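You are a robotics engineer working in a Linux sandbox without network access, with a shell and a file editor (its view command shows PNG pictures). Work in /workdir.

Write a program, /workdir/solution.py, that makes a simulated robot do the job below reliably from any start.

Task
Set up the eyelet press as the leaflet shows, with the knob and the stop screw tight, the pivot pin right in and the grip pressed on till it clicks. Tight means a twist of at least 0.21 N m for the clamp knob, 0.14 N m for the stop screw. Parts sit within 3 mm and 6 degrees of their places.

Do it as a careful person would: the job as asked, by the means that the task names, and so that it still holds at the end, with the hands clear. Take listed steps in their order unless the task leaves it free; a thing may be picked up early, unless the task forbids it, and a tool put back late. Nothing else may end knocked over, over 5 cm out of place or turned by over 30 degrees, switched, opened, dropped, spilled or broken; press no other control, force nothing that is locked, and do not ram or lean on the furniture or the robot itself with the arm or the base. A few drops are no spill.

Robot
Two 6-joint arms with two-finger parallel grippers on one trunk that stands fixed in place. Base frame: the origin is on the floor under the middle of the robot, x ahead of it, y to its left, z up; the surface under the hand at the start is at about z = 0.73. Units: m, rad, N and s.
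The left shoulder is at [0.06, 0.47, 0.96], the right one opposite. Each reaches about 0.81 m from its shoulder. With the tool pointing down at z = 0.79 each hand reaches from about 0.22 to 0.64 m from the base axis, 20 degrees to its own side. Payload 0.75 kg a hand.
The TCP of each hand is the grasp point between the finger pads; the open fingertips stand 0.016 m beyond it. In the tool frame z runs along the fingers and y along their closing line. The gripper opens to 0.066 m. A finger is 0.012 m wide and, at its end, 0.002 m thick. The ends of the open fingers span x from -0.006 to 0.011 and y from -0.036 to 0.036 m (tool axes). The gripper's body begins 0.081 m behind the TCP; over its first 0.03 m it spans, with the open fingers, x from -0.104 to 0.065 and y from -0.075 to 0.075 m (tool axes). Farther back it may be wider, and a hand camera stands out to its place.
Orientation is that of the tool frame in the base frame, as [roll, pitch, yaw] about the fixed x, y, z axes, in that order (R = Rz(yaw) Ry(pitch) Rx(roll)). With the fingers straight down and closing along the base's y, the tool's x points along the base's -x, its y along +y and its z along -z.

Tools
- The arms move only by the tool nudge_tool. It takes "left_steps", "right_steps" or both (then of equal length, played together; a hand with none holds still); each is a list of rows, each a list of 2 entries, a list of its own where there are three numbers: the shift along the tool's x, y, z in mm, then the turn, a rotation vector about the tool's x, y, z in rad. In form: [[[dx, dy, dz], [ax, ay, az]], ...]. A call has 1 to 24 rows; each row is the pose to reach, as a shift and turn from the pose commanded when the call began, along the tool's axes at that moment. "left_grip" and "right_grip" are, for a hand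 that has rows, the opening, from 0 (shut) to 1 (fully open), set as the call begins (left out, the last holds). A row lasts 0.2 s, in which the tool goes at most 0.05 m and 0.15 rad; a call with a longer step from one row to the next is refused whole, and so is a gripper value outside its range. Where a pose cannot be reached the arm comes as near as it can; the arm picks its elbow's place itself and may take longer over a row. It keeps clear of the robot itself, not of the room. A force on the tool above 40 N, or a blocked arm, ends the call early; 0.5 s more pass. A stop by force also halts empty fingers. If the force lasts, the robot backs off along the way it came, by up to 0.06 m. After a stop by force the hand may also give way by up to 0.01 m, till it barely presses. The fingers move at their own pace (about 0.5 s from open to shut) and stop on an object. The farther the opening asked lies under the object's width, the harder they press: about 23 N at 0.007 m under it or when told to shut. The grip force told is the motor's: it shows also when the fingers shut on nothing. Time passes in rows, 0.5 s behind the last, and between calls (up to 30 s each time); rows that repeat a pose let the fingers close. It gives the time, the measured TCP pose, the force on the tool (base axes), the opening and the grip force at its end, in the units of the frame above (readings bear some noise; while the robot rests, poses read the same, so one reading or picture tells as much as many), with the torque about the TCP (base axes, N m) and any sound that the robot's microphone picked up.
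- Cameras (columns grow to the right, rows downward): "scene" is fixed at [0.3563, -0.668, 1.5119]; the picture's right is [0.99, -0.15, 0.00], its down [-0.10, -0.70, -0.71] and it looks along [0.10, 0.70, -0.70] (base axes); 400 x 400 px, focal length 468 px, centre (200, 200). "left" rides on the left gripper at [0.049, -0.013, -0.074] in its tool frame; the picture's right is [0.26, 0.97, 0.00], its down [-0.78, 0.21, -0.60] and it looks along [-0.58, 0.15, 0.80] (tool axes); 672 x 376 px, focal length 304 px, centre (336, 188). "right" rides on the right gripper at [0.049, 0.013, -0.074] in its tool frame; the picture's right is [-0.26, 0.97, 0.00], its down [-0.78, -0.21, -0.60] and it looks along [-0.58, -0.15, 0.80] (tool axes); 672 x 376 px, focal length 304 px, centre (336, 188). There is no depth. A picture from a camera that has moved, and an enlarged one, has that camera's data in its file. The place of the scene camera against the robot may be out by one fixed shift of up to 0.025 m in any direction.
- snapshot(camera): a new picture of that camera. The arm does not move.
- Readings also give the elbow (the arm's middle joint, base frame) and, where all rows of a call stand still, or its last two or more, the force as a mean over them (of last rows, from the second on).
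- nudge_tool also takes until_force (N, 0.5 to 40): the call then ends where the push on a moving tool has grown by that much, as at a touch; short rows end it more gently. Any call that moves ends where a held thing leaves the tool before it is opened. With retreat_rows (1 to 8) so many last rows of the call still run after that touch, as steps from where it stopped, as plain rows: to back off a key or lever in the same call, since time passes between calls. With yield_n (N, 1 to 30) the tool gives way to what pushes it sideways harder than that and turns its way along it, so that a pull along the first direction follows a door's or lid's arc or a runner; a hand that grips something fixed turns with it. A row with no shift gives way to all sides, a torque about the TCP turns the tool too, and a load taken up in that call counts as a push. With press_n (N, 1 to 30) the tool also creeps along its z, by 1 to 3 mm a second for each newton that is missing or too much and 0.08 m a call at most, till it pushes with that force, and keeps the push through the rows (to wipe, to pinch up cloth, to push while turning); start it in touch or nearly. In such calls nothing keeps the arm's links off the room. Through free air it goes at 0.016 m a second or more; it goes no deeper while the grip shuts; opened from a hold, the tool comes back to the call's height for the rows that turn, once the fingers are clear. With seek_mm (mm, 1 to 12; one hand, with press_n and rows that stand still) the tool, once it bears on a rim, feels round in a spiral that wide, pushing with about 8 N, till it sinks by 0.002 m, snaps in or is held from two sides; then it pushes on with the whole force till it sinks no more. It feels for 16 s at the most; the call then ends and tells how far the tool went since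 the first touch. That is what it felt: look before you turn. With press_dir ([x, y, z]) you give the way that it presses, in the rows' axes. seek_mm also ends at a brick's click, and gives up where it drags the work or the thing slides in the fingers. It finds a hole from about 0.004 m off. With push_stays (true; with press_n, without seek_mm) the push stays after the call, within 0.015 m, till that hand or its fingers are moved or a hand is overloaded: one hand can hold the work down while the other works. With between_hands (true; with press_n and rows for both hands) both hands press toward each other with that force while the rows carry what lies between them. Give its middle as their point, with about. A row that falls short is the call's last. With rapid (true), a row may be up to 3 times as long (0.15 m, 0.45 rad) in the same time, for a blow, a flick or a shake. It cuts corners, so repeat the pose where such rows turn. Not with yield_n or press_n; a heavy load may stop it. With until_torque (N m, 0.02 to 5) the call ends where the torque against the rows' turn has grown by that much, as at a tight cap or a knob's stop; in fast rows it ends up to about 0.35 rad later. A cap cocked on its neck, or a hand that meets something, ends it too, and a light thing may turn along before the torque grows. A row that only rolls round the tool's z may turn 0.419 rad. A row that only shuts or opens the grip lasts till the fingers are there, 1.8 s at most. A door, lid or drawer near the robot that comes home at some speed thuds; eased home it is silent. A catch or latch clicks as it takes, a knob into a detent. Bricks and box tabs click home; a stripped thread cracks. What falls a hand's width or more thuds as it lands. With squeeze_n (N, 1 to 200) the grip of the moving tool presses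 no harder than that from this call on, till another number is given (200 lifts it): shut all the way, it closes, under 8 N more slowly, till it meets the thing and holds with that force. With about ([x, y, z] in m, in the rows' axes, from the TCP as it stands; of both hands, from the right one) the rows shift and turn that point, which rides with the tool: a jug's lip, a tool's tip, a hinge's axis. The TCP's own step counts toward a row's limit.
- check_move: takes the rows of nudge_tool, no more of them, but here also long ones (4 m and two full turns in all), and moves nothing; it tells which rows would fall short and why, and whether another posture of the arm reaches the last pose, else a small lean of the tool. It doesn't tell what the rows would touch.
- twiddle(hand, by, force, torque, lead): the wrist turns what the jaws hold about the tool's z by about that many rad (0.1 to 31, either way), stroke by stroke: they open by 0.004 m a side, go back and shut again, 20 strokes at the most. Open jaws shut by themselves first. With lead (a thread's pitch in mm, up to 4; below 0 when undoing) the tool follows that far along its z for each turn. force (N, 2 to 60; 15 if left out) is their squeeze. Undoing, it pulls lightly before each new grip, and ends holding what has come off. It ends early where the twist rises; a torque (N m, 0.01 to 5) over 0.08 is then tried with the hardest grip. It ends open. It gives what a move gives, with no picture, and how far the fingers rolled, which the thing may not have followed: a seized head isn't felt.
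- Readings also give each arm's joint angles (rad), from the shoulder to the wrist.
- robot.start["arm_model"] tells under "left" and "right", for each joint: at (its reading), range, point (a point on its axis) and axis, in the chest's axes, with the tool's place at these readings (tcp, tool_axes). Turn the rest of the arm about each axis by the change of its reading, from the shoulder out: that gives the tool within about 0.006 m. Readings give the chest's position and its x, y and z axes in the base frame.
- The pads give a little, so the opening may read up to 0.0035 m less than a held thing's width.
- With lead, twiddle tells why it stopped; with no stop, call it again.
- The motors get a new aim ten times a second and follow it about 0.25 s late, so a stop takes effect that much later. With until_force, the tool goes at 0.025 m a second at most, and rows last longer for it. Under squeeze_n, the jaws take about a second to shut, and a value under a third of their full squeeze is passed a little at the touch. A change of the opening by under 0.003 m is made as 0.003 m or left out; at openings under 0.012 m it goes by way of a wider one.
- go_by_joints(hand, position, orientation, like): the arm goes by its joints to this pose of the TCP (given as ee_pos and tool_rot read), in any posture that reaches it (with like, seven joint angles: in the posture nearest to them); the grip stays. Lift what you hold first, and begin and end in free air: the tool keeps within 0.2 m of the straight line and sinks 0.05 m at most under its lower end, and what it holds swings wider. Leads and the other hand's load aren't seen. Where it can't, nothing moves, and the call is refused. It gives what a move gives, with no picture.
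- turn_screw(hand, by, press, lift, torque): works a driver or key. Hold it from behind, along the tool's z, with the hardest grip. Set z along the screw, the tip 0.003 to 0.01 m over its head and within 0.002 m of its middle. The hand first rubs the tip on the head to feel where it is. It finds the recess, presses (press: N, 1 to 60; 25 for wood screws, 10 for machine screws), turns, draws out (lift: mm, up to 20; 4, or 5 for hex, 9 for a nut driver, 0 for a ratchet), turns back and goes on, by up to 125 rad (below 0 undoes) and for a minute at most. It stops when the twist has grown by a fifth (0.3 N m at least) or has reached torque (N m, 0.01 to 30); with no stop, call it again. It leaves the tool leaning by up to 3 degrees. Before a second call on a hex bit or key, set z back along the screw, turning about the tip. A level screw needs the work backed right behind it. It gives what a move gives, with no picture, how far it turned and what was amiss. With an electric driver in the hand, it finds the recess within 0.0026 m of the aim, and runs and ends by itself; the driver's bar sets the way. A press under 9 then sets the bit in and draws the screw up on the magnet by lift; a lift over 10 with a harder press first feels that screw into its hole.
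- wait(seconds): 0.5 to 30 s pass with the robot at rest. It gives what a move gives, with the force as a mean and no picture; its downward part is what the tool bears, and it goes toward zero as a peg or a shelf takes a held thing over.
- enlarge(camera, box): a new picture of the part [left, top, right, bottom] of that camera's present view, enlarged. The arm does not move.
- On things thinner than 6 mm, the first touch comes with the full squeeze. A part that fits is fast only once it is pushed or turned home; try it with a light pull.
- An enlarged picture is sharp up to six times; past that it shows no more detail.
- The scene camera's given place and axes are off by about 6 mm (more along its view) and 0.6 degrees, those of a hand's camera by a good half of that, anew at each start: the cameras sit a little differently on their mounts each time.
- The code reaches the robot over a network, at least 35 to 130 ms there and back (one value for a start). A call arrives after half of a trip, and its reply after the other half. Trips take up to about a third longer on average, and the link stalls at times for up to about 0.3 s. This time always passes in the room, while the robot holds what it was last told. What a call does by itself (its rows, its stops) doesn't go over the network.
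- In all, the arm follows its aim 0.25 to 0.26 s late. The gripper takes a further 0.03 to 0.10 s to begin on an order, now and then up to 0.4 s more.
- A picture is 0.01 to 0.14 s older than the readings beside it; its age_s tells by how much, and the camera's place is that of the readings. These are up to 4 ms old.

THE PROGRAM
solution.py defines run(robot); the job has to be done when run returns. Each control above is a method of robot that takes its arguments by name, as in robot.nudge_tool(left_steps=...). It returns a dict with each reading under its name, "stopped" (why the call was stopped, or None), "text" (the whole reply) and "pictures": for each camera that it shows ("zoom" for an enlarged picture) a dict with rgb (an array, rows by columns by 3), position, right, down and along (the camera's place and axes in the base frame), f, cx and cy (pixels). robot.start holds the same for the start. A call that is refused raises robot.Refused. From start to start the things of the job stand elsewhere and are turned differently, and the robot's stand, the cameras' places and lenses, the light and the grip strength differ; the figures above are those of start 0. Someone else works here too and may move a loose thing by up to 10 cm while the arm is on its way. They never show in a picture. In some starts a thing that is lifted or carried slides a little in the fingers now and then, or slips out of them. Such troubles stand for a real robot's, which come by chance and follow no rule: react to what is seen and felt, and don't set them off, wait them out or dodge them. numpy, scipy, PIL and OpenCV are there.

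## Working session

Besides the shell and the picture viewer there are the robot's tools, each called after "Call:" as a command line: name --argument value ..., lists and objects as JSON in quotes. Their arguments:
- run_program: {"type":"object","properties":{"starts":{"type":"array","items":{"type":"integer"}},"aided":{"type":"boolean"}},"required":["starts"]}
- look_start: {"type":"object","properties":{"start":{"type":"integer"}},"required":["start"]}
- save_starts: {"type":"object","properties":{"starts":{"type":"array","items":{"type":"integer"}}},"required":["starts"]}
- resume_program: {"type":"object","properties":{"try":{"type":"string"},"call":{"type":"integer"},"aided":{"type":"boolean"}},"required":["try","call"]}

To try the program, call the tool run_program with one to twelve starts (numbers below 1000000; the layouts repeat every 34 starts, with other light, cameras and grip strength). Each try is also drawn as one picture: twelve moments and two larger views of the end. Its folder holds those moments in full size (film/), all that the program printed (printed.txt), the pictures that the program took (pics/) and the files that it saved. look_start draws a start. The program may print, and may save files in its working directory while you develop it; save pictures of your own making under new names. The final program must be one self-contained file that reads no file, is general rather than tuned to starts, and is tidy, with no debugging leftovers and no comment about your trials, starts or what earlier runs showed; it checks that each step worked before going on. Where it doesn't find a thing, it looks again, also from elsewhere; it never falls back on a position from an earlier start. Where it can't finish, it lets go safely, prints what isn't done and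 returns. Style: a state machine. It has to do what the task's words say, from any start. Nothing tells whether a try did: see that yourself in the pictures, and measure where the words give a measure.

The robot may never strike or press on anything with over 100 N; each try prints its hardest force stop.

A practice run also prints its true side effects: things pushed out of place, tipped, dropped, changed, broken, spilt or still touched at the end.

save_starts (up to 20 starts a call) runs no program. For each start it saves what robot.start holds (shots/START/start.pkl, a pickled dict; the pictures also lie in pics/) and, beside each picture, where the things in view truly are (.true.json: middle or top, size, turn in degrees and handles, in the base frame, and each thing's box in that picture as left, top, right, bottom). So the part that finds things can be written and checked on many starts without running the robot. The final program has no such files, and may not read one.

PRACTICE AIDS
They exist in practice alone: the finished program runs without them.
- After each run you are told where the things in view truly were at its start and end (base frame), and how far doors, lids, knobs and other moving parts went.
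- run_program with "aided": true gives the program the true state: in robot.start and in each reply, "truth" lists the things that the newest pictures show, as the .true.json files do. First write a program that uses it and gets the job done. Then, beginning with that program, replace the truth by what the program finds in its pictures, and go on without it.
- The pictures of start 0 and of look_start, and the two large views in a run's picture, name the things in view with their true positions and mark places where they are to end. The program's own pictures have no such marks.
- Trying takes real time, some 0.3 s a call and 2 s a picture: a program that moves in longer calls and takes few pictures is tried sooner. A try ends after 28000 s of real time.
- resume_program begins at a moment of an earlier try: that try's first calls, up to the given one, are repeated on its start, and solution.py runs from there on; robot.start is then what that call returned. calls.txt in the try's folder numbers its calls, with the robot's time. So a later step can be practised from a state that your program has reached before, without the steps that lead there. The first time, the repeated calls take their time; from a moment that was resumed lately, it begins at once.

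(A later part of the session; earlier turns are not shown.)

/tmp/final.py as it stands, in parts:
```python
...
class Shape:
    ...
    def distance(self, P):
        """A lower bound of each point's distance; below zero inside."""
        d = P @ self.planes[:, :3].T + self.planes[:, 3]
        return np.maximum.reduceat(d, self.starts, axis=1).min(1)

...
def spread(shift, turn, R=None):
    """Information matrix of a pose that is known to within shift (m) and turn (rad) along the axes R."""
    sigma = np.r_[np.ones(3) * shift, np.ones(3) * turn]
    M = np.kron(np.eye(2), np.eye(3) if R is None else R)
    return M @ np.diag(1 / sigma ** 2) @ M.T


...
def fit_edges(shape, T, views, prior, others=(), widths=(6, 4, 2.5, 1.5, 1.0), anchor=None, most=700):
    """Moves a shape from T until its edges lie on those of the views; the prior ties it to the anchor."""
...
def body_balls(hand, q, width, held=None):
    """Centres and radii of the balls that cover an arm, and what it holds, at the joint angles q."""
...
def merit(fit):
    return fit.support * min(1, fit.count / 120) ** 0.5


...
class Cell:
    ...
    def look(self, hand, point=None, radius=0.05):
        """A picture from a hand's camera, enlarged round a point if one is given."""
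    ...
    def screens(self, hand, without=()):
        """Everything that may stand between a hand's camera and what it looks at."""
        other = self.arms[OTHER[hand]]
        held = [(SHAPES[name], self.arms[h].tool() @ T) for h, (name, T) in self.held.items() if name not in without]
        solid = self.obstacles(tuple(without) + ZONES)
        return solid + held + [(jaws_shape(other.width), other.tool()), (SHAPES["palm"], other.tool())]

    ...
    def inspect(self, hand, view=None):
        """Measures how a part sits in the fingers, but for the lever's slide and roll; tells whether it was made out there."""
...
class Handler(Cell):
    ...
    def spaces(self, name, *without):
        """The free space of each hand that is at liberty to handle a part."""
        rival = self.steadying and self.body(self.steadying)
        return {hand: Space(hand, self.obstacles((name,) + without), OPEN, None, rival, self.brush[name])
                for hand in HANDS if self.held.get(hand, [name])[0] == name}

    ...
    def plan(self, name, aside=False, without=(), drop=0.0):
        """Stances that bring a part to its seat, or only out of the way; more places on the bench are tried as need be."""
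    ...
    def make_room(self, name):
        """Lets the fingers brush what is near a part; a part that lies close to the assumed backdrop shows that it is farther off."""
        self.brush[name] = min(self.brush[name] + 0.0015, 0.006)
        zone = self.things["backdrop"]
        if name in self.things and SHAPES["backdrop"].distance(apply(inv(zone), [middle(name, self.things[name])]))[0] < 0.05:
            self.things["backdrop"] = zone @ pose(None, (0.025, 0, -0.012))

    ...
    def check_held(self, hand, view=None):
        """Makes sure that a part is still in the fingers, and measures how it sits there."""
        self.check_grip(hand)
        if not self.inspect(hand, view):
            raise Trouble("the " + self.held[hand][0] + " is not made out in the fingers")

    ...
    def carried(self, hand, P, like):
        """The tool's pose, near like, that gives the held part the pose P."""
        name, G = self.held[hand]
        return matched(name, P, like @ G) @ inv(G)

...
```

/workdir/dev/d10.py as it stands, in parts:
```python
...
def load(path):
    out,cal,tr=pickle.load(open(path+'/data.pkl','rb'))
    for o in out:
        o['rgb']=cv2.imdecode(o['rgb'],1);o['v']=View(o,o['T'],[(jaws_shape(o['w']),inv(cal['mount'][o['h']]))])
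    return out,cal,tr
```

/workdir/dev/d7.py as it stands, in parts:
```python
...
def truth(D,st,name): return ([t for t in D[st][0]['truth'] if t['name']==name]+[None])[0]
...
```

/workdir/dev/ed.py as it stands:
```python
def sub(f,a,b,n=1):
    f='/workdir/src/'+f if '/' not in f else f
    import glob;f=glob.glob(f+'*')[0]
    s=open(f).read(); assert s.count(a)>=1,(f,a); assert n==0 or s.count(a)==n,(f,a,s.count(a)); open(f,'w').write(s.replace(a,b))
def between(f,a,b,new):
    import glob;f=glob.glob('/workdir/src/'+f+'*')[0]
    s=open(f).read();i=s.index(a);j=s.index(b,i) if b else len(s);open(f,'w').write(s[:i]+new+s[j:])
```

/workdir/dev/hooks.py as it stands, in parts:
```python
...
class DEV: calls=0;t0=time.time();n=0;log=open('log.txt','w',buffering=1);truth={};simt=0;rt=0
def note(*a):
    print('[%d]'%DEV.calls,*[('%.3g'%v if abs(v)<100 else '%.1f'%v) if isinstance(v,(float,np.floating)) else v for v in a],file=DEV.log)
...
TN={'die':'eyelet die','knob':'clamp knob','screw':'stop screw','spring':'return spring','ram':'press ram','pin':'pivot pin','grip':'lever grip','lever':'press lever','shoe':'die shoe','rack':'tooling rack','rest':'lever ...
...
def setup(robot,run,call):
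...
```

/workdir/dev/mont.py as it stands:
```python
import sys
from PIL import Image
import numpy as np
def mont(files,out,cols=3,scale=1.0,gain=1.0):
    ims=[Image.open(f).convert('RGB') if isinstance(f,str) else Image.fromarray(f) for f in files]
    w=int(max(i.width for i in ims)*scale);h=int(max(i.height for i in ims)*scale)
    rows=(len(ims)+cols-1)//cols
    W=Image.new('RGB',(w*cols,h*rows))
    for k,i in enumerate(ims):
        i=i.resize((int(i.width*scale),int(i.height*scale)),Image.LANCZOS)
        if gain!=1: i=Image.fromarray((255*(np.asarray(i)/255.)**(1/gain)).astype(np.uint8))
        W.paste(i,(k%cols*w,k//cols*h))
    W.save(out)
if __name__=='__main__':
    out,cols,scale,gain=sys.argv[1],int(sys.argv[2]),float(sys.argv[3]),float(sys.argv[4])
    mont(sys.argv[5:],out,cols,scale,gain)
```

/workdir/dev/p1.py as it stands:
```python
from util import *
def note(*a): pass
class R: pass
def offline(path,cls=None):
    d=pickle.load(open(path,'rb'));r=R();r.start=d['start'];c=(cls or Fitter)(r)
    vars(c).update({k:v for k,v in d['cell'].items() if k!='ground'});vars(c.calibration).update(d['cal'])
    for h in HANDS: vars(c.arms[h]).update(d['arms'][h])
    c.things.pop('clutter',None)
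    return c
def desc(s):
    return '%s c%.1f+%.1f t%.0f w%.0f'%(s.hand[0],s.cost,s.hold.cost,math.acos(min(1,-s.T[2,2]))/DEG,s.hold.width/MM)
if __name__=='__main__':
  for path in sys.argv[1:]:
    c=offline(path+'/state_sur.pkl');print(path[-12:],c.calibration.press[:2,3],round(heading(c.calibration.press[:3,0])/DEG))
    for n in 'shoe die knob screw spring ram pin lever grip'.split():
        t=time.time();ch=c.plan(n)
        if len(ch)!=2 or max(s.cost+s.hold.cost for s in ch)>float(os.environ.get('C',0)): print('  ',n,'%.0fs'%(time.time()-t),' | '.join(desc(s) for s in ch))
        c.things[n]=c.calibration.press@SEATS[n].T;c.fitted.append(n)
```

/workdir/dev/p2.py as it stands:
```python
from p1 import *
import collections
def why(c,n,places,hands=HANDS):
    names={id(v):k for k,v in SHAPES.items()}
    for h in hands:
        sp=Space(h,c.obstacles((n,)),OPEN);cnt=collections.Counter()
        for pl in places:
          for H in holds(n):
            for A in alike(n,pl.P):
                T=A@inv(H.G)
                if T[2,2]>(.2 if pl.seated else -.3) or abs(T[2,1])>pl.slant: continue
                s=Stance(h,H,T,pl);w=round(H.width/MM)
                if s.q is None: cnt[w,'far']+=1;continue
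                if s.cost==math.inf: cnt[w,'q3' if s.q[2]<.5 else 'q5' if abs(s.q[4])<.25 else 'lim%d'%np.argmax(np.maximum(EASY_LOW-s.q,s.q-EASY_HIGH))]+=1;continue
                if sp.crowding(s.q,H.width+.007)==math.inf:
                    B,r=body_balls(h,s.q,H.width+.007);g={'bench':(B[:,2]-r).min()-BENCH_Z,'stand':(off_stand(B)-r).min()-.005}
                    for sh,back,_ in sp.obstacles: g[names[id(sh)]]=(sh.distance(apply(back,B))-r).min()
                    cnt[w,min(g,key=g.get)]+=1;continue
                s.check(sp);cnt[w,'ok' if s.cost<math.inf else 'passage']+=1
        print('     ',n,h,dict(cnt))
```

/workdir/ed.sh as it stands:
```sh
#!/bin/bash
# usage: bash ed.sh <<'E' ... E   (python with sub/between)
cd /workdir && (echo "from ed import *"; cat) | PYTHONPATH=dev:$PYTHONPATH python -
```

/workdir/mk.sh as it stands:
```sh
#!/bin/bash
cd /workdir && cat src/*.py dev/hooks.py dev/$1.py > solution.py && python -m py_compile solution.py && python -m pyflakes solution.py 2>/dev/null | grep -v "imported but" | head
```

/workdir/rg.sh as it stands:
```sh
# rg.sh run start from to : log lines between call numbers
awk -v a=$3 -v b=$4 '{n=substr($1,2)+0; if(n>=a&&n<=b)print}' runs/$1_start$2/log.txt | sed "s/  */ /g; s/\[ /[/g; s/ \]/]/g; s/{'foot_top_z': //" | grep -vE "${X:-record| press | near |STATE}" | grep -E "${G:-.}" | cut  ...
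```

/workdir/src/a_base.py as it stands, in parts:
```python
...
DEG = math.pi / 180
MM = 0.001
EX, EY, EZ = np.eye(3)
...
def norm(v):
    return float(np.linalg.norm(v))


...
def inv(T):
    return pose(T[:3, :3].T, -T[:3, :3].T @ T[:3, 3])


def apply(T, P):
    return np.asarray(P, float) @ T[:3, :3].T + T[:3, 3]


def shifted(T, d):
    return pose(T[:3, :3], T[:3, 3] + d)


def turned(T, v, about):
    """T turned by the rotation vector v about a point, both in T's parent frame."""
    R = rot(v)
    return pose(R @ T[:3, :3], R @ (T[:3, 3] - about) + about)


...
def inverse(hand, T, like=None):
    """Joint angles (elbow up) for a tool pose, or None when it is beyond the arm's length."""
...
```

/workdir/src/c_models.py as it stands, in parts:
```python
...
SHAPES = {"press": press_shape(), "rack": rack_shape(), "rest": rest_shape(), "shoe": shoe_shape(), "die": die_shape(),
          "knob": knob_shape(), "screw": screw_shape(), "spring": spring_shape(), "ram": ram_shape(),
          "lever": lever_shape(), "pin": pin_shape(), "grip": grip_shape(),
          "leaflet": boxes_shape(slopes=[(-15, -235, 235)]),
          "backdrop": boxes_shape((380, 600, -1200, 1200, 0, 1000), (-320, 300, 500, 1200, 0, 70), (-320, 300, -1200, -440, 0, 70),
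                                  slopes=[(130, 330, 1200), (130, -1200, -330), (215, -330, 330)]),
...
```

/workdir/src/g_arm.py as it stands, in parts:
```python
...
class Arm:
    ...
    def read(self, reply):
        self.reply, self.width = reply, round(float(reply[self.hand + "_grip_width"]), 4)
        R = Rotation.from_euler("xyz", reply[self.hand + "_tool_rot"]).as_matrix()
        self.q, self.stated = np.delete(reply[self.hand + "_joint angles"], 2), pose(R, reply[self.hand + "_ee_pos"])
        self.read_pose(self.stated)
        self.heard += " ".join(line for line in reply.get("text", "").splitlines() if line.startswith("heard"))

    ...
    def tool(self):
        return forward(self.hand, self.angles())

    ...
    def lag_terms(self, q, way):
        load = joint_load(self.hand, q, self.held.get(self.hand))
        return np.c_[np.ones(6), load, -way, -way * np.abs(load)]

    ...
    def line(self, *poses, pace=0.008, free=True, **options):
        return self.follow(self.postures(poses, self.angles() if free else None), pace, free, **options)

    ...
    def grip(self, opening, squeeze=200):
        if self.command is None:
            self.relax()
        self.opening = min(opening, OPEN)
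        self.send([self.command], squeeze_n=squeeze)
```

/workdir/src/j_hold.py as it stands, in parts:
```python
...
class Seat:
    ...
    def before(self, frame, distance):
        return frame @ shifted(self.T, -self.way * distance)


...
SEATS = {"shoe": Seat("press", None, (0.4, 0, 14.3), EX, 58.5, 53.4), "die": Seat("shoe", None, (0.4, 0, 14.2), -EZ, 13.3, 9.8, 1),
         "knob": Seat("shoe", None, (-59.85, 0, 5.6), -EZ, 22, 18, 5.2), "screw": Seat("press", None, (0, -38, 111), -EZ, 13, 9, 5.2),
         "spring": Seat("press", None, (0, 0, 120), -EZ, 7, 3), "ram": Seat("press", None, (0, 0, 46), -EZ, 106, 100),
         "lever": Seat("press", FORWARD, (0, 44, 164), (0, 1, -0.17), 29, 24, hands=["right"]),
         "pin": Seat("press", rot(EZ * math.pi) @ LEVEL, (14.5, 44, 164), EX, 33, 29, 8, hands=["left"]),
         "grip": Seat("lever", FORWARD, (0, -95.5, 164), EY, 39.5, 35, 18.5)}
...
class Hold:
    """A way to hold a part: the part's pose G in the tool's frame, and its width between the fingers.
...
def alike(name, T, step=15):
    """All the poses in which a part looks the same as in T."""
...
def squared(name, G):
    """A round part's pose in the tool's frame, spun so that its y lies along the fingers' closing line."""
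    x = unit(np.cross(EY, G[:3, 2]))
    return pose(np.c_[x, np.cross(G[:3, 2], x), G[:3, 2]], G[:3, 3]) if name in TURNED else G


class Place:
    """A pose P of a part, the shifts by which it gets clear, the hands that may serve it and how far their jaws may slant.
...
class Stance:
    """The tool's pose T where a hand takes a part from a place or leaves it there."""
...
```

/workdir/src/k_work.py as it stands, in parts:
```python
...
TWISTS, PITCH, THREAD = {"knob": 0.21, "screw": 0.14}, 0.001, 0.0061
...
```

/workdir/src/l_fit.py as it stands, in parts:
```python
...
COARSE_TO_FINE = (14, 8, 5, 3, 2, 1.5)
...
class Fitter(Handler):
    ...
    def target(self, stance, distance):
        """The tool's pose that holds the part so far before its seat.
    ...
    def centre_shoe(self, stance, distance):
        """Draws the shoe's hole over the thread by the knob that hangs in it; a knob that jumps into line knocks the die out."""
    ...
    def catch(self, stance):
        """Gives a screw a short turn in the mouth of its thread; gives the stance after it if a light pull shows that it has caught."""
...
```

```bash
cd /workdir && cat > dev/t13.py <<'E'

def run(robot):
    c=setup(robot,'039_start15',200);h='left';a=c.arms[h];seat=SEATS['knob'];P=c.calibration.press;R=P[:3,:3]
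    a.command=a.q-(a.lag_terms(a.q,np.zeros(6))*a.lag).sum(1)
    c.things['shoe']=P@SEATS['shoe'].T;c.things['die']=P@SEATS['die'].T;c.things.pop('knob',None)
    def see():
        v=[c.look(h,apply(P,(-.04,0,.02)),.055)]
        F=fit_edges(SHAPES['press'],P,v,spread(.002,.005),c.screens(h,['press']),COARSE_TO_FINE[1:])
        S=fit_edges(SHAPES['shoe'],F.T@SEATS['shoe'].T,v,spread((.003,.001,.0002),(.002,.002,.02),R),c.screens(h,['shoe']),COARSE_TO_FINE[1:])
        c.inspect(h,v[0])
        K=fit_edges(SHAPES['knob'],a.tool()@c.held[h][1],v,spread(.001,.01),c.screens(h,['knob']),COARSE_TO_FINE[1:])
        return (apply(inv(F.T)@S.T,(-.06,0,0))-seat.T[:3,3])*(1,1,0),(inv(F.T)@K.T)[:3,3]-seat.T[:3,3],(inv(F.T)@K.T)[:3,2]
    drops=0;bias=np.zeros(3);like=a.tool()
    for i in range(150):
        T=shifted(c.carried(h,seat.before(P,.012),like),bias)
        a.line(shifted(T,EZ*.002),T,free=False,pace=.004)
        s,k,z=see();bias-=.3*R@(k-EZ*.012);r=norm(k[:2])/MM
        lo,hi=(0,.5) if drops<16 else (.5,.8) if drops<26 else (.8,1.1) if drops<34 else (1.1,2)
        note('x',s[:2]/MM,k/MM,z[:2]/DEG)
        if lo<r<hi and k[2]>.0098 and norm(s)<.0008:
            t0=DEV.truth[TN['die']];H=a.tool()
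            a.grip(.034);c.look(h);t=DEV.truth[TN['die']];kn=DEV.truth[TN['knob']];drops+=1
            note('DROP',drops,'shoe',s[:2]/MM,'knob',k/MM,r,z[:2]/DEG,'dyaw',t['yaw']-t0['yaw'],t['tilt'],'kz',kn['centre'][2],kn['tilt'])
            if kn['tilt']>20 or norm(np.subtract(kn['centre'],apply(P,(-.06,0,.03))))>.02: break
            a.line(shifted(H,-EZ*(k[2]-.0062)-R@(k*(1,1,0))),free=False,pace=.004);a.grip(0);c.inspect(h)
            a.line(turned(shifted(a.tool(),EZ*.006),EZ*4*DEG,apply(P,seat.T[:3,3])),free=False,pace=.004)
E
./mk.sh t13
```

```text
(no output)
```

Call:
resume_program --try "039_start15" --call 200 --aided true

```text
start 15: the program ran to its end; ended at 878 s after 360 calls; force stops 0; side effects: none; picture: runs/044_start15/film.png
truly, at the start (base frame, m): die shoe middle [0.499, 0.147, 0.735], turned -52.0 degrees; eyelet die middle [0.391, 0.29, 0.742], turned 137.0 degrees; return spring middle [0.363, 0.343, 0.743], turned 173.0 degrees; press ram middle [0.396, 0.483, 0.797], turned -88.0 degrees; press lever middle [0.371, -0.061, 0.762], turned 170.0 degrees; pivot pin middle [0.281, -0.042, 0.755], turned -65.0 degrees; clamp knob middle [0.437, 0.433, 0.744], turned 37.0 degrees; stop screw middle [0.308, 0.28, 0.741], turned -25.0 degrees; lever grip middle [0.329, -0.136, 0.759], turned -65.0 degrees; lever rest middle [0.337, -0.082, 0.742], turned -65.0 degrees; tooling rack middle [0.335, 0.452, 0.752], turned -88.0 degrees
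truly, at the end (base frame, m): die shoe middle [0.352, 0.154, 0.749], turned -77.0 degrees; eyelet die middle [0.384, 0.161, 0.756], turned -59.0 degrees; return spring middle [0.363, 0.343, 0.743], turned 173.0 degrees; press ram middle [0.396, 0.482, 0.797], turned -88.0 degrees; pivot pin middle [0.281, -0.042, 0.755], turned -65.0 degrees; clamp knob middle [0.326, 0.148, 0.761], turned -152.0 degrees; stop screw middle [0.308, 0.28, 0.741], turned -25.0 degrees; lever grip middle [0.329, -0.136, 0.759], turned -65.0 degrees; lever rest middle [0.337, -0.082, 0.742], turned -65.0 degrees; tooling rack middle [0.335, 0.452, 0.752], turned -88.0 degrees; eyelet press leaflet middle [0.698, 0.128, 0.863], turned -75.0 degrees; board cover middle [0.469, -0.414, 0.743], turned 13.0 degrees
```

```bash
cd /workdir && G="DROP|MOVED" bash rg.sh 044 15 0 2000;  G=" x |inspect" bash rg.sh 044 15 0 2000 | head -24
```

```text
[208] DROP 1 shoe [0.12 0.32] knob [-0.25 -0.14 11.4] 0.288 [-0.13 -0.05] dyaw 0 0 kz 0.761 0
[216] DROP 2 shoe [-0.07 0.18] knob [-0.47 0. 10.32] 0.469 [-0.33 -0.32] dyaw 0 0 kz 0.761 0
[244] DROP 3 shoe [-0.49 0.06] knob [0.23 0.14 10.85] 0.269 [-0.16 -0.12] dyaw 0 0 kz 0.761 0
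[256] DROP 4 shoe [-0.44 -0.47] knob [-0.05 -0.14 11.26] 0.149 [-0.3 -0.4] dyaw 0 0 kz 0.761 0
[270] DROP 5 shoe [-0.61 0.13] knob [0.18 0.02 11.88] 0.184 [0.08 0.18] dyaw 0 0 kz 0.761 0
[300] DROP 6 shoe [-0.56 -0.03] knob [-0.16 -0.13 12.57] 0.202 [0.11 -0.16] dyaw 0 0 kz 0.761 0
[312] DROP 7 shoe [-0.56 -0.15] knob [-0.17 0.25 11.15] 0.302 [0.18 -0.06] dyaw 0 0 kz 0.761 0
[320] DROP 8 shoe [-0.61 -0.25] knob [0.34 0.25 12.28] 0.421 [-0.1 -0.18] dyaw 0 0 kz 0.761 0
[328] DROP 9 shoe [-0.56 -0.47] knob [0.48 0.06 13.45] 0.484 [-0.11 -0.17] dyaw 0 0 kz 0.761 0
[360] DROP 10 shoe [-0.77 -0.08] knob [0.05 0.13 11.96] 0.141 [-0.55 -0.4] dyaw 0 0 kz 0.761 0
[202] inspect knob 0.779 226 [0.14 0.11 0.13] [-0.14 0.03 -0.16] 26.4
[202] x [-0.02 0.92] [1.05 1.22 12.18] [-0.64 0.12]
[204] inspect knob 0.786 226 [-0.03 0.03 -0.01] [-0.07 -0.09 -0.07] 26.4
[204] x [0.01 0.87] [0.68 0.12 10.9] [-0.26 0.1]
[206] inspect knob 0.785 226 [0.04 -0. 0.] [-0.01 0.11 -0.01] 26.4
[206] x [0.12 0.32] [-0.25 -0.14 11.4] [-0.13 -0.05]
[211] inspect knob 0.79 226 [0.61 0.08 -0.51] [-0.27 -0.25 -0.29] 26.4
[214] inspect knob 0.777 226 [0.09 0.05 -0.06] [-0.08 0.19 -0.09] 26.4
[214] x [-0.07 0.18] [-0.47 0. 10.32] [-0.33 -0.32]
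[219] inspect knob 0.774 224 [1.28 0.02 -0.34] [-0.23 -0.44 -0.24] 26.4
[222] inspect knob 0.777 225 [0.25 0.14 0.13] [-0.22 0.08 -0.25] 26.4
[222] x [-0.1 -0.4] [-0.73 -0.89 11.35] [-0.61 0.22]
[224] inspect knob 0.789 225 [-0.02 0. 0.02] [-0.04 -0.01 -0.04] 26.4
[224] x [0.14 0.37] [-0.89 0.85 11.48] [-0.17 -0.26]
[226] inspect knob 0.797 223 [-0.05 -0.03 0.07] [0.06 -0.04 0.07] 26.4
[226] x [-0.75 0.43] [0.27 -0.35 12.62] [0.11 -0.06]
[228] inspect knob 0.784 227 [0.05 0.05 -0.1] [-0.07 -0.03 -0.08] 26.4
[228] x [-0.7 0.56] [0.48 0.38 11.61] [-0.27 0.04]
[230] inspect knob 0.793 223 [-0.01 -0.01 0.04] [0.01 0. 0.02] 26.4
[230] x [-0.67 0.66] [0.26 0.23 12.49] [-0.13 -0.19]
[232] inspect knob 0.798 223 [-0. -0.02 -0.] [0.02 0.03 0.02] 26.4
[232] x [-0.6 0.56] [-0.17 -0.56 12.04] [-0.06 -0.09]
[234] inspect knob 0.779 224 [0.04 0.01 -0.01] [-0.01 0.07 -0.02] 26.4
[234] x [-0.61 0.29] [-0.13 -0.51 10.32] [-0.09 0.03]
```

```bash
cd /workdir && sed -i 's/lo,hi=.*/lo,hi=(0,.6) if drops<10 else (.55,.85) if drops<22 else (.8,1.1) if drops<32 else (1.1,2)/; s/norm(s)<.0008/norm(s)<.0012/; s/range(150)/range(170)/' dev/t13.py && ./mk.sh t13
```

```text
(no output)
```

Call:
resume_program --try "039_start15" --call 200 --aided true

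```text
start 15: the program ran to its end; ended at 754 s after 226 calls; force stops 0; side effects: ep knob on the floor; picture: runs/045_start15/film.png
truly, at the start (base frame, m): die shoe middle [0.499, 0.147, 0.735], turned -52.0 degrees; eyelet die middle [0.391, 0.29, 0.742], turned 137.0 degrees; return spring middle [0.363, 0.343, 0.743], turned 173.0 degrees; press ram middle [0.396, 0.483, 0.797], turned -88.0 degrees; press lever middle [0.371, -0.061, 0.762], turned 170.0 degrees; pivot pin middle [0.281, -0.042, 0.755], turned -65.0 degrees; clamp knob middle [0.437, 0.433, 0.744], turned 37.0 degrees; stop screw middle [0.308, 0.28, 0.741], turned -25.0 degrees; lever grip middle [0.329, -0.136, 0.759], turned -65.0 degrees; lever rest middle [0.337, -0.082, 0.742], turned -65.0 degrees; tooling rack middle [0.335, 0.452, 0.752], turned -88.0 degrees
truly, at the end (base frame, m): die shoe middle [0.352, 0.154, 0.749], turned -77.0 degrees; return spring middle [0.363, 0.343, 0.743], turned 173.0 degrees; press ram middle [0.396, 0.482, 0.797], turned -88.0 degrees; lever grip middle [0.329, -0.136, 0.759], turned -65.0 degrees; lever rest middle [0.337, -0.082, 0.742], turned -65.0 degrees; tooling rack middle [0.335, 0.452, 0.752], turned -88.0 degrees; eyelet press leaflet middle [0.698, 0.128, 0.863], turned -75.0 degrees; board cover middle [0.469, -0.414, 0.743], turned 13.0 degrees
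```

```bash
cd /workdir && G="DROP|MOVED" bash rg.sh $(ls -d runs/* | tail -1 | cut -c6-8) 15 0 2000 | sed 's/kz.*//'
```

```text
[208] DROP 1 shoe [-0.01 0.75] knob [0.51 -0.24 11.1] 0.568 [-0.16 -0.02] dyaw 0 0 
[218] DROP 2 shoe [0.35 -0.09] knob [-0.35 -0.24 10.97] 0.423 [-0.17 0.21] dyaw 0 0 
[228] DROP 3 shoe [-0.49 0.39] knob [-0.29 -0.14 12.71] 0.323 [-0.22 -0.04] dyaw 0 0 
[236] DROP 4 shoe [-0.51 0.53] knob [-0.28 -0.07 10.63] 0.293 [-0.53 0.06] dyaw 0 0 
[244] DROP 5 shoe [-0.44 0.56] knob [0.31 0.4 11.79] 0.51 [-0.61 -0.45] dyaw 0 0 
[252] DROP 6 shoe [0.38 0.22] knob [0.06 0.27 12.45] 0.282 [-0.64 0.25] dyaw 0 0 
[268] DROP 7 shoe [-0.66 0.51] knob [0.3 -0.45 12.12] 0.546 [-0.01 0.18] dyaw 0 0 
[286] DROP 8 shoe [-0.74 0.79] knob [0.19 -0.11 12.99] 0.22 [0.06 0.18] dyaw 0 0 
[294] DROP 9 shoe [-0.81 0.15] knob [0.07 -0.31 12.01] 0.316 [-0.03 0.36] dyaw 0 0 
[302] DROP 10 shoe [-0.78 0.14] knob [0.24 -0.25 12.99] 0.348 [-0.35 -0.05] dyaw 0 0 
[314] DROP 11 shoe [-0.82 -0.] knob [0.24 -0.58 13.33] 0.628 [-0.02 -0.16] dyaw 0 0 
[324] DROP 12 shoe [-0.73 -0.28] knob [-0.49 0.3 12.39] 0.573 [-0.05 -0.06] dyaw 0 0 
[334] DROP 13 shoe [-0.34 -0.08] knob [0.02 -0.71 11.85] 0.711 [0.17 0.81] dyaw 0 0 
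[344] DROP 14 shoe [-0.42 0.37] knob [-0.41 -0.49 12.53] 0.644 [-0.37 0.23] dyaw 0 0 
[360] DROP 15 shoe [-0.63 0.06] knob [0.12 0.71 10.9] 0.721 [-0.05 -0.19] dyaw 0 0 
[380] DROP 16 shoe [-0.39 0.12] knob [0.53 -0.53 13.16] 0.753 [0.07 0.17] dyaw 0 0 
[392] DROP 17 shoe [-0.59 -0.59] knob [-0.75 -0.27 11.57] 0.796 [0.11 -0.27] dyaw 0 0 
[406] DROP 18 shoe [-0.52 0.57] knob [-0.28 0.5 12.01] 0.571 [0.16 -0.01] dyaw 0 0 
[410] MOVED die by [105.99 -29.86 -14.] tilt 0 180 since 409
[426] DROP 19 shoe [-0.18 -0.3] knob [-0.14 -0.57 10.93] 0.584 [0.05 -0.31] dyaw 0 180 
```

```bash
cd /workdir; python - <<'E'
import glob,re,collections
c=collections.Counter()
for d in sorted(glob.glob('runs/03[3-9]_start*')+glob.glob('runs/043_start*')):
    try: L=open(d+'/log.txt').read().split('\n')
    except: continue
    for i,l in enumerate(L):
        if 'held thing left' in l and 'STOPPED' in l:
            st=[x for x in L[:i] if 'STATE' in x]
            pl=[x for x in L[:i] if 'PLAN' in x]
            if st and pl: c[pl[-1].split()[2],st[-1].split()[2],L[i-1].split()[1]]+=1
for k,v in sorted(c.items()): print(v,*k,end='; ')
E
```

```text
2 die fetching gripped; 5 die inserting STATE; 1 die unloading STATE; 1 pin fetching gripped; 1 ram fetching gripped; 1 ram recovering STATE; 3 screw fetching gripped; 2 screw inserting STATE; 2 shoe fetching gripped; 2 shoe inserting STATE; 
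```

```bash
cd /workdir && bash ed.sh <<'E'
sub('j_','-EZ, 22, 18, 5.2)','-EZ, 22, 18, 15.5)')
sub('k_','turn=8 * DEG * (name in TWISTS)','turn=8 * DEG * (name == "screw")')
sub('l_','''            if name == "knob" and distance == first:
                self.centre_shoe(stance, distance)
''','')
sub('l_','{"knob": self.catch,','{"knob": self.centre_knob,')
between('l_','    def centre_shoe(','    def catch(','''    def centre_knob(self, stance):
        """Brings the knob, and the shoe's hole in which it hangs, right over the thread, so that it can drop in by itself.

        A knob that meets its thread off centre jumps into line and knocks the die out of the shoe.
        """
        hand, arm, press, thread = stance.hand, self.arms[stance.hand], self.calibration.press, SEATS["knob"].T[:3, 3]
        prior, hover = spread((0.003, 0.001, 0.0002), (0.002, 0.002, 0.02), press[:3, :3]), 0.013
        for attempt in range(30):
            views = [self.look(hand, apply(press, (-0.04, 0, 0.02)), 0.055)]
            self.check_held(hand, views[0])
            foot = fit_edges(SHAPES["press"], press, views, spread(0.002, 0.005), self.screens(hand, ["press"]), COARSE_TO_FINE[1:]).T
            shoe = fit_edges(SHAPES["shoe"], foot @ SEATS["shoe"].T, views, prior, self.screens(hand, ["shoe"]), COARSE_TO_FINE[1:])
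            hole = (apply(shoe.T, (-0.06, 0, 0)) - apply(foot, thread)) * (1, 1, 0) * (merit(shoe) > 0.4)
            tip = (arm.tool() @ self.held[hand][1])[:3, 3] - apply(foot, thread) - EZ * hover
            note("centre", merit(shoe), hole @ press[:3, :3] / MM, tip @ press[:3, :3] / MM)
            if max(norm(tip[:2]), norm(hole) - 0.0005) < 0.00042 + 0.000015 * attempt:
                return stance
            self.drift = self.drift - 0.35 * (tip + hole / 2 * (norm(hole) > 0.0009))
            arm.line(self.target(stance, hover + 0.002), self.target(stance, hover), free=False, pace=0.004)
        return None

''')
sub('l_','(distance > seat.rim - 0.0046)','(distance > seat.rim - 0.0046) * skidding')
sub('l_','(distance > seat.rim - 0.0046) * skidding','(distance > seat.rim - 0.0046)')
sub('l_','arm.line(self.target(stance, hover + 0.002), self.target(stance, hover), free=False, pace=0.004)','''T = self.target(stance, hover)
            arm.line(shifted(T, EZ * 0.002), T, free=False, pace=0.004)''')
E
grep -n "def between" -A8 dev/ed.py; sed -n '/def centre_knob/,/def catch/p' src/l_fit.py | tail -8; G="PLAN|MOVED|TROUBLE|seated|step|TRUE|drift|inspect|STOP" W=110 bash rg.sh 043 7 570 660 | head -60
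```

```text
5:def between(f,a,b,new):
6-    import glob;f=glob.glob('/workdir/src/'+f+'*')[0]
7-    s=open(f).read();i=s.index(a);j=s.index(b,i) if b else len(s);open(f,'w').write(s[:i]+new+s[j:])
            if max(norm(tip[:2]), norm(hole) - 0.0005) < 0.00042 + 0.000015 * attempt:
                return stance
            self.drift = self.drift - 0.35 * (tip + hole / 2 * (norm(hole) > 0.0009))
            T = self.target(stance, hover)
            arm.line(shifted(T, EZ * 0.002), T, free=False, pace=0.004)
        return None

    def catch(self, stance):
[570] inspect ram 0.673 214 [0.29 0.47 -0.27] [-0.29 0.02 -0.39] 24.8
[570] drift [-0.44 -0.57 0.08] off [3.14 0.96 0.]
[574] step 95.5 0 94.1 [-1.3 -1.49 0.]
[575] step 86.6 0 86 [-1.06 -0.92 0.]
[576] step 77.8 0 76.8 [-1.18 -0.97 0.]
[577] step 68.9 0 69 [-0.53 -1.61 0.]
[578] step 60 0 60 [-0.36 -0.99 0.]
[579] step 51.2 0 52.3 [-0.25 -0.62 0.]
[580] step 42.3 0 44.6 [0.23 -0.3 0.]
[581] step 33.5 0 36.6 [0.18 0.69 0.]
[582] step 33.5 4 34.2 [0.42 1.46 0.]
[583] step 24.6 0 28.3 [0.38 0.91 0.]
[584] step 24.6 4 24.5 [0.27 1.09 0.]
[585] step 15.7 0 18.5 [-0.09 0.52 0.]
[586] step 6.86 0 9.5 [0.45 0.9 0.]
[587] step -2 0 3.99 [0.44 1.27 0.]
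[588] step -2 4 4 [0.81 1.82 0.]
[589] STOPPED nudge_tool stopped in row 12 (right hand): the force on the tool passed its limit at 40 N (the r
[591] inspect ram 0.87 180 [-1.63 2.11 5.08] [-1.41 2.64 -1.86] 24.8
[591] drift [-1.21 -1.08 0.39] off [1.06 1.96 0.]
[595] drift [-1.21 -1.08 0.39] off [1.08 1.98 0.]
[596] STOPPED nudge_tool stopped in row 10 (right hand): the force on the tool passed its limit at 40 N (the r
[597] TROUBLE the right arm was stopped: stopped in row 10 (right hand): the force on the tool passed its limi
[599] STOPPED nudge_tool stopped in row 5 (right hand): the held thing left the tool; the commanded pose is no
[606] TROUBLE the ram has slipped out 
[629] PLAN ram r c0.6+2.2 t6 | r c3.2+2.2 t80
[631] TROUBLE the ram is not where it was 
[652] PLAN ram r c0.4+2.6 t4 | r c3.5+2.6 t90
[654] TROUBLE the ram lies otherwise than was thought 
[654] PLAN ram r c1.6+1.7 t4 | r c3.7+1.7 t90
[656] TROUBLE the ram is not where it was 
```

```bash
cd /workdir && G="record ram" X=zzz W=110 bash rg.sh 043 7 606 800 | head -6; G="PLAN|MOVED|TROUBLE|record ram|inspect|STOP|gripped" X=zzz W=110 bash rg.sh 043 8 690 972 | head -60
```

```text
[629] record ram 0.7 [447.99 -507.53 740.21] [-1. -0.05 0.06] -3.82
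[652] record ram 0.623 [383.18 -515.9 740.28] [-1. -0.05 0.07] -2.91
[654] record ram 0.543 [361. -511.93 740.1] [-1. -0.05 0.07] 0.602
[676] record ram 0.57 [476.95 -506.06 740.11] [-1. -0.06 0.07] -3.76
[733] record ram 0.563 [414.22 -509.05 740.26] [-1. -0.05 0.07] -1.1
[762] record ram 0.556 [404.73 -509.37 760.18] [-1. -0.05 0.07] 0
[703] PLAN spring l c0.5+0.0 t0 | l c0.3+0.0 t0 | r c0.3+1.1 t30 | r c1.0+1.1 t30
[713] gripped spring 20.5 28.5
[715] inspect spring 0.648 379 [0.31 -0.02 -1.5] [0.24 0.12 -0.] 20.5
[715] PLAN spring l c0.7+0.0 t0 | r c0.3+1.1 t30 | r c1.0+1.1 t30
[717] inspect spring 0.649 376 [0.48 -0.1 -0.85] [-0.26 -0.66 -0.] 20.5
[723] PLAN spring r c0.2+1.1 t30 | r c1.0+1.1 t30
[733] MOVED spring by [0.25 1.98 1.] tilt 0 0 since 732
[733] gripped spring 20.5 28
[735] inspect spring 0.786 385 [0.35 -0.09 0.5] [0.07 0.23 -0.04] 20.5
[735] PLAN spring r c0.8+0.0 t30
[739] inspect spring 0.756 385 [0.15 0.15 -0.34] [-0.23 -0.25 0.13] 20.5
[741] inspect spring 0.764 385 [-0.08 -0.05 0.15] [0.21 0.02 -0.12] 20.5
[747] inspect spring 0.78 384 [0.1 0. -0.16] [0.02 0.46 -0.01] 20.5
[764] PLAN ram l c0.0+5.0 t20 | l c4.4+5.0 t20
[773] gripped ram 25.1 27.7
[775] inspect ram 0.77 265 [-1.45 -0.48 -2.49] [0.5 -1.23 -0.19] 25.1
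[775] PLAN ram 
[775] TROUBLE there is no way to handle the ram 
[780] MOVED ram by [-120.38 -169.12 -56.] tilt 11 86 since 779
[781] MOVED ram by [-86.76 -71.59 -684.] tilt 86 86 since 780
[829] TROUBLE the ram was not found 
[844] TROUBLE the ram is not in its seat 
[894] record ram 0.724 [506.96 -360.3 740.29] [-0.99 -0.12 0.07] -0.254
[894] PLAN ram r c1.3+1.9 t16 | r c2.4+1.9 t70
[896] TROUBLE the ram is not where it was 
[911] record ram 0.574 [417.44 -371.69 740.3] [0.99 0.12 0.07] -1.43
[911] PLAN ram r c4.4+1.6 t30 | r c1.3+1.6 t60
[914] TROUBLE the ram is not where it was 
[924] record ram 0.547 [398.95 -376.15 740.14] [0.99 0.11 0.07] 0.582
[924] PLAN ram r c5.3+1.4 t39 | r c0.9+1.4 t50
[927] TROUBLE the ram is not where it was 
[938] record ram 0.627 [446.18 -369.9 772.75] [-0.98 -0.14 0.14] 0
[938] PLAN ram r c1.3+0.7 t26 | r c1.3+0.7 t60
[940] record ram 0.573 [471.78 -358.31 740.08] [0.99 0.13 0.07] 0.336
[940] TROUBLE the ram lies otherwise than was thought 
[940] PLAN ram r c0.4+5.9 t16 | r c1.4+5.9 t70
[949] gripped ram 0 20.3
[949] TROUBLE the fingers missed the ram 
[952] PLAN ram r c1.2+5.6 t26 | r c1.1+5.6 t60
[954] record ram 0.556 [495.45 -354.5 763.58] [-0.99 -0.12 0.11] 0
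[954] TROUBLE the ram lies otherwise than was thought 
[954] PLAN ram r c2.0+0.5 t36 | r c0.9+0.5 t50
[957] TROUBLE the ram is not where it was 
[967] record ram 0.641 [519.74 -360.79 771.37] [-0.98 -0.14 0.14] 0
[967] PLAN ram r c2.6+0.3 t44 | r c0.9+0.3 t40
[970] TROUBLE the ram is not where it was 
```

```bash
cd /workdir && rm -f pics/m*.png; python dev/mont.py pics/m1.png 2 0.8 1 $(ls runs/043_start7/dbg/0629*conf* | tail -1) $(ls runs/043_start8/dbg/0894*conf* | tail -1); sed -n '/^def fit_edges/,$p' src/d_vision.py; sed -n '/^def rack_shape/,/^def rest/p;/^def ram_shape/,/^def /p' src/c_models.py
cat > dev/p18.py <<'E'
from p2 import *
c=offline('/workdir/runs/043_start8/state_end.pkl');P=c.calibration.press
M=[m for m in pickle.load(open('/workdir/runs/043_start8/moves.pkl','rb')) if m['n']<=777 and m['held']][-1]
c.things.pop('ram',None);c.brush.clear();c.held['left']=M['held'];c.arms['left'].width=.0251
H=Hold(squared('ram',M['held'][1]),.026,planned=False);seat=SEATS['ram'];out=P[:3,:3]@seat.way*(seat.release-seat.entry)
pl=Place(seat.before(P,0),[out],slant=2,seated=True);sp=c.spaces('ram')['left'];names={id(v):k for k,v in SHAPES.items()}
print(apply(inv(H.G),(0,0,0))/MM)
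for A in alike('ram',pl.P):
    s=Stance('left',H,A@inv(H.G),pl)
    if s.cost<math.inf:
        B,r=body_balls('left',s.q,H.width+.007);g={names[id(sh)]:round((sh.distance(apply(back,B))-r).min()/MM,1) for sh,back,_ in sp.obstacles}
        k=min(g,key=g.get);print(np.round(s.q,2),k,g[k],inverse('left',shifted(s.T,out)))
for i in range(4):
    c.make_room('ram');print(c.brush,[desc(s) for s in c.plan('ram')])
E
cd dev; python p18.py
```

```text
def fit_edges(shape, T, views, prior, others=(), widths=(6, 4, 2.5, 1.5, 1.0), anchor=None, most=700):
    """Moves a shape from T until its edges lie on those of the views; the prior ties it to the anchor."""
    anchor = T if anchor is None else anchor
    result = Fit(T)
    for width in widths:
        found = []
        for view in views:
            index = view.samples(shape, T, others, most)
            if len(index) >= 6:
                uv, n, _ = view.normals(apply(T, shape.P[index]), shape.D[index] @ T[:3, :3].T)
                found.append((view, index, uv, n) + view.peaks(uv, n, int(2.5 * width + 1.5)))
        count = sum(len(f[1]) for f in found)
        if count < 12:
            return Fit(T)
        for _ in range(4):
            H, b, agree, matches = np.zeros((6, 6)), np.zeros(6), 0.0, []
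            for view, index, uv0, n, place, strength in found:
                P = apply(T, shape.P[index])
                uv, z = view.project(P)
                off = place - ((uv - uv0) * n).sum(1)[:, None]
                weight = strength * np.exp(-0.5 * (off / width) ** 2)
                rows, best = np.arange(len(P)), weight.argmax(1)
                off, weight = off[rows, best], weight[rows, best]
                g = (np.c_[n * view.f, -((uv - view.centre) * n).sum(1)] / z[:, None]) @ view.T[:3, :3].T
                J = np.c_[g, np.cross(P - T[:3, 3], g)]
                H += J.T @ (J * weight[:, None])
                b += J.T @ (off * weight)
                agree += weight.sum()
                matches.append((view, index, off, weight, J))
            trust = 1 / (width ** 2 * max(1.0, count / 80))
            step = np.linalg.solve(H * trust + prior, b * trust + prior @ np.concatenate(gap(T, anchor)))
            T = nudged(T, step)
        result = Fit(T, H * trust, agree / count, count, matches)
    return result
def ram_shape():
    shaft, r, chin = V(6.94), 13.0, V(99.97)
    return turned_shape([(V(3.00), 0), (shaft, V(7.94)), (shaft, chin)], [(r, chin), (r, V(108.27)), (V(11.48), 110)],
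                        step=1).done()


def pin_shape():
def rack_shape():
    s = Shape(1.5)
    top = V(10.86)
    s.prism(rect(-54, 54, -95, 95), 0, top)
    for x, y, r, bore, high in ((V(-28.07), V(62.83), V(14.62), V(8.34), V(42.64)), (V(-28.03), V(0.4236), V(13.50), V(6.49), V(20.59)),
                                (V(28.20), V(0.3781), V(10.45), V(3.40), V(20.56)), (V(28.22), V(62.63), V(10.52), V(3.29), V(30.59)),
                                (V(0.0395), V(-59.90), V(7.07), 0, V(19.51))):
        s.lathe([(r + 1, top), (r, top), (r, high), (0, high)], at(x, y), 32)
        s.rod([(r, top), (r, high)], at(x, y))
        if bore:
            s.hole(bore, high, at(x, y))
    return s.done()


def rest_shape():
[ -0.23  -0.17 113.74]
[ 0.88  0.98  0.59 -0.26  1.38  0.9 ] press -3.3 None
[ 0.72  0.94  0.66  0.25  1.32 -0.88] press 5.5 None
[ 0.75  0.87  0.79  0.18  1.2  -0.61] press 5.7 None
[ 0.77  0.84  0.86  0.09  1.13 -0.3 ] press 3.2 [ 0.77  0.92  0.34  0.08  1.56 -0.26]
[ 0.8   0.83  0.87 -0.02  1.11  0.02] press -2.1 [ 0.8   0.89  0.4  -0.02  1.52  0.01]
[ 0.83  0.85  0.84 -0.12  1.15  0.34] press -2.4 None
[ 0.86  0.89  0.75 -0.2   1.23  0.64] press -1.6 None
Counter({'ram': 0.0015}) []
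Counter({'ram': 0.003}) []
Counter({'ram': 0.0045000000000000005}) []
Counter({'ram': 0.006}) []
```

View /workdir/pics/m1.png

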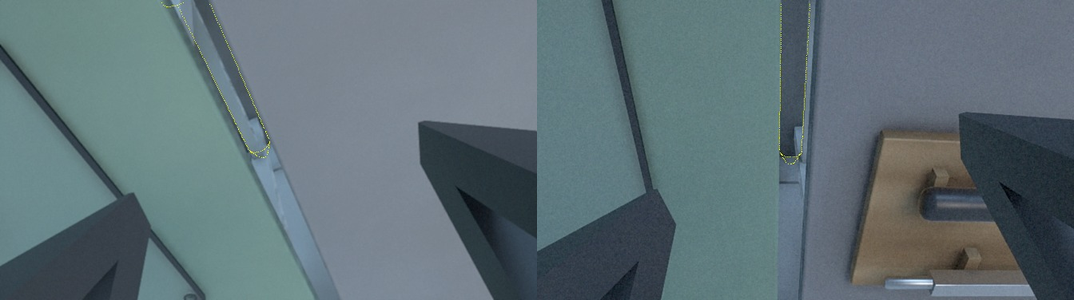

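```bash
cd /workdir && sed -n '/^SHOULDER\|^SIDE/,$p' src/a_base.py | head -70; python - <<'E'
import pickle
d=pickle.load(open('/workdir/shots/0/start.pkl','rb'))
m=d['arm_model']['left']
print([ (j['range']) for j in (m['joints'] if 'joints' in m else m)])
E
grep -n "comfortable(\|strain(\|\.slack" src/*.py | cut -c1-150
```

```text
SIDE = {"left": -1.0, "right": 1.0}
SHOULDER = {"left": np.array([0.06, 0.47, 0.96]), "right": np.array([0.06, -0.47, 0.96])}
LINKS = np.array([[0, 0, 0], [0.05955, 0, 0.3], [0, 0, 0.2], [0, 0, 0.1], [0, 0, 0.1047], [0, 0, 0.095]])


def joint_frames(hand, q):
    """Points and axes of the six joints, and the tool's pose."""
    R, p = np.eye(3), SHOULDER[hand].copy()
    points, axes = np.empty((6, 3)), np.empty((6, 3))
    for j in range(6):
        local = EY if j in (1, 2, 4) else EZ * SIDE[hand]
        points[j], axes[j] = p, R @ local
        R = R @ rot(local * q[j])
        p = p + R @ LINKS[j]
    return points, axes, pose(R, p)


def forward(hand, q):
    return joint_frames(hand, q)[2]


def inverse(hand, T, like=None):
    """Joint angles (elbow up) for a tool pose, or None when it is beyond the arm's length."""
    w = T[:3, 3] - (LINKS[4, 2] + LINKS[5, 2]) * T[:3, 2] - SHOULDER[hand]
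    upper, fore = norm(LINKS[1]), LINKS[2, 2] + LINKS[3, 2]
    kink = math.atan2(LINKS[1, 0], LINKS[1, 2])
    c = (w @ w - upper ** 2 - fore ** 2) / (2 * upper * fore)
    if abs(c) >= 1:
        return None
    bend = math.acos(c)
    a = heading(w)
    lean = math.atan2(math.hypot(w[0], w[1]), w[2]) - math.atan2(fore * math.sin(bend), upper + fore * c)
    q2, q3 = lean - kink, bend + kink
    W = (rot(EZ * a) @ rot(EY * (q2 + q3))).T @ T[:3, :3]
    q5 = math.acos(min(1, max(-1, W[2, 2])))
    q4, q6 = math.atan2(W[1, 2], W[0, 2]), math.atan2(W[2, 1], -W[2, 0])
    s = SIDE[hand]
    q = np.array([s * a, q2, q3, s * q4, q5, s * q6])
    if like is None:
        return q
    flipped = np.array([s * a, q2, q3, s * wrap(q4 + math.pi), -q5, s * wrap(q6 + math.pi)])
    return min(q, flipped, key=lambda v: norm(v - like))
src/e_plan.py:48:def strain(q, slack=0.0):
src/e_plan.py:50:    if not comfortable(q, slack):
src/e_plan.py:56:def comfortable(q, slack=0.0):
src/e_plan.py:108:            if comfortable(above) and np.abs(above - q).max() < 1.5:
src/e_plan.py:119:                if comfortable(step) and comfortable(beyond) and np.abs(step - path[-1]).max() < 0.3:
src/e_plan.py:133:            if comfortable(q) and self.room(q) > margin and self.passable(a, q, 0.8 * margin):
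src/g_arm.py:156:                if ahead is None or np.abs(ahead - q).max() > 0.9 or not comfortable(ahead, -0.08):
src/i_sight.py:69:            if comfortable(q) and self.space(hand).room(q) > 0.025:
src/i_sight.py:108:            if comfortable(q, 0.05):
src/j_hold.py:43:        self.slack, self.least = (0.0, 0.001) if planned else (-0.015, -0.0003)
src/j_hold.py:116:        self.cost = strain(self.q, hold.slack) + (0 if place.seated else 8 * T[2, 1] ** 2) + 60 * roll ** 2
src/j_hold.py:125:        worst, last, slack = 0.0, self.q, self.hold.slack
src/j_hold.py:128:            if not comfortable(q, slack) or np.abs(q - last).max() > 0.8:
src/j_hold.py:130:            worst, last = max(worst, space.crowding(q, width, self.hold.least) + strain(q, slack) - strain(self.q, slack)), qTraceback (most recent call last):
  File "<stdin>", line 4, in <module>
TypeError: string indices must be integers, not 'str'
```

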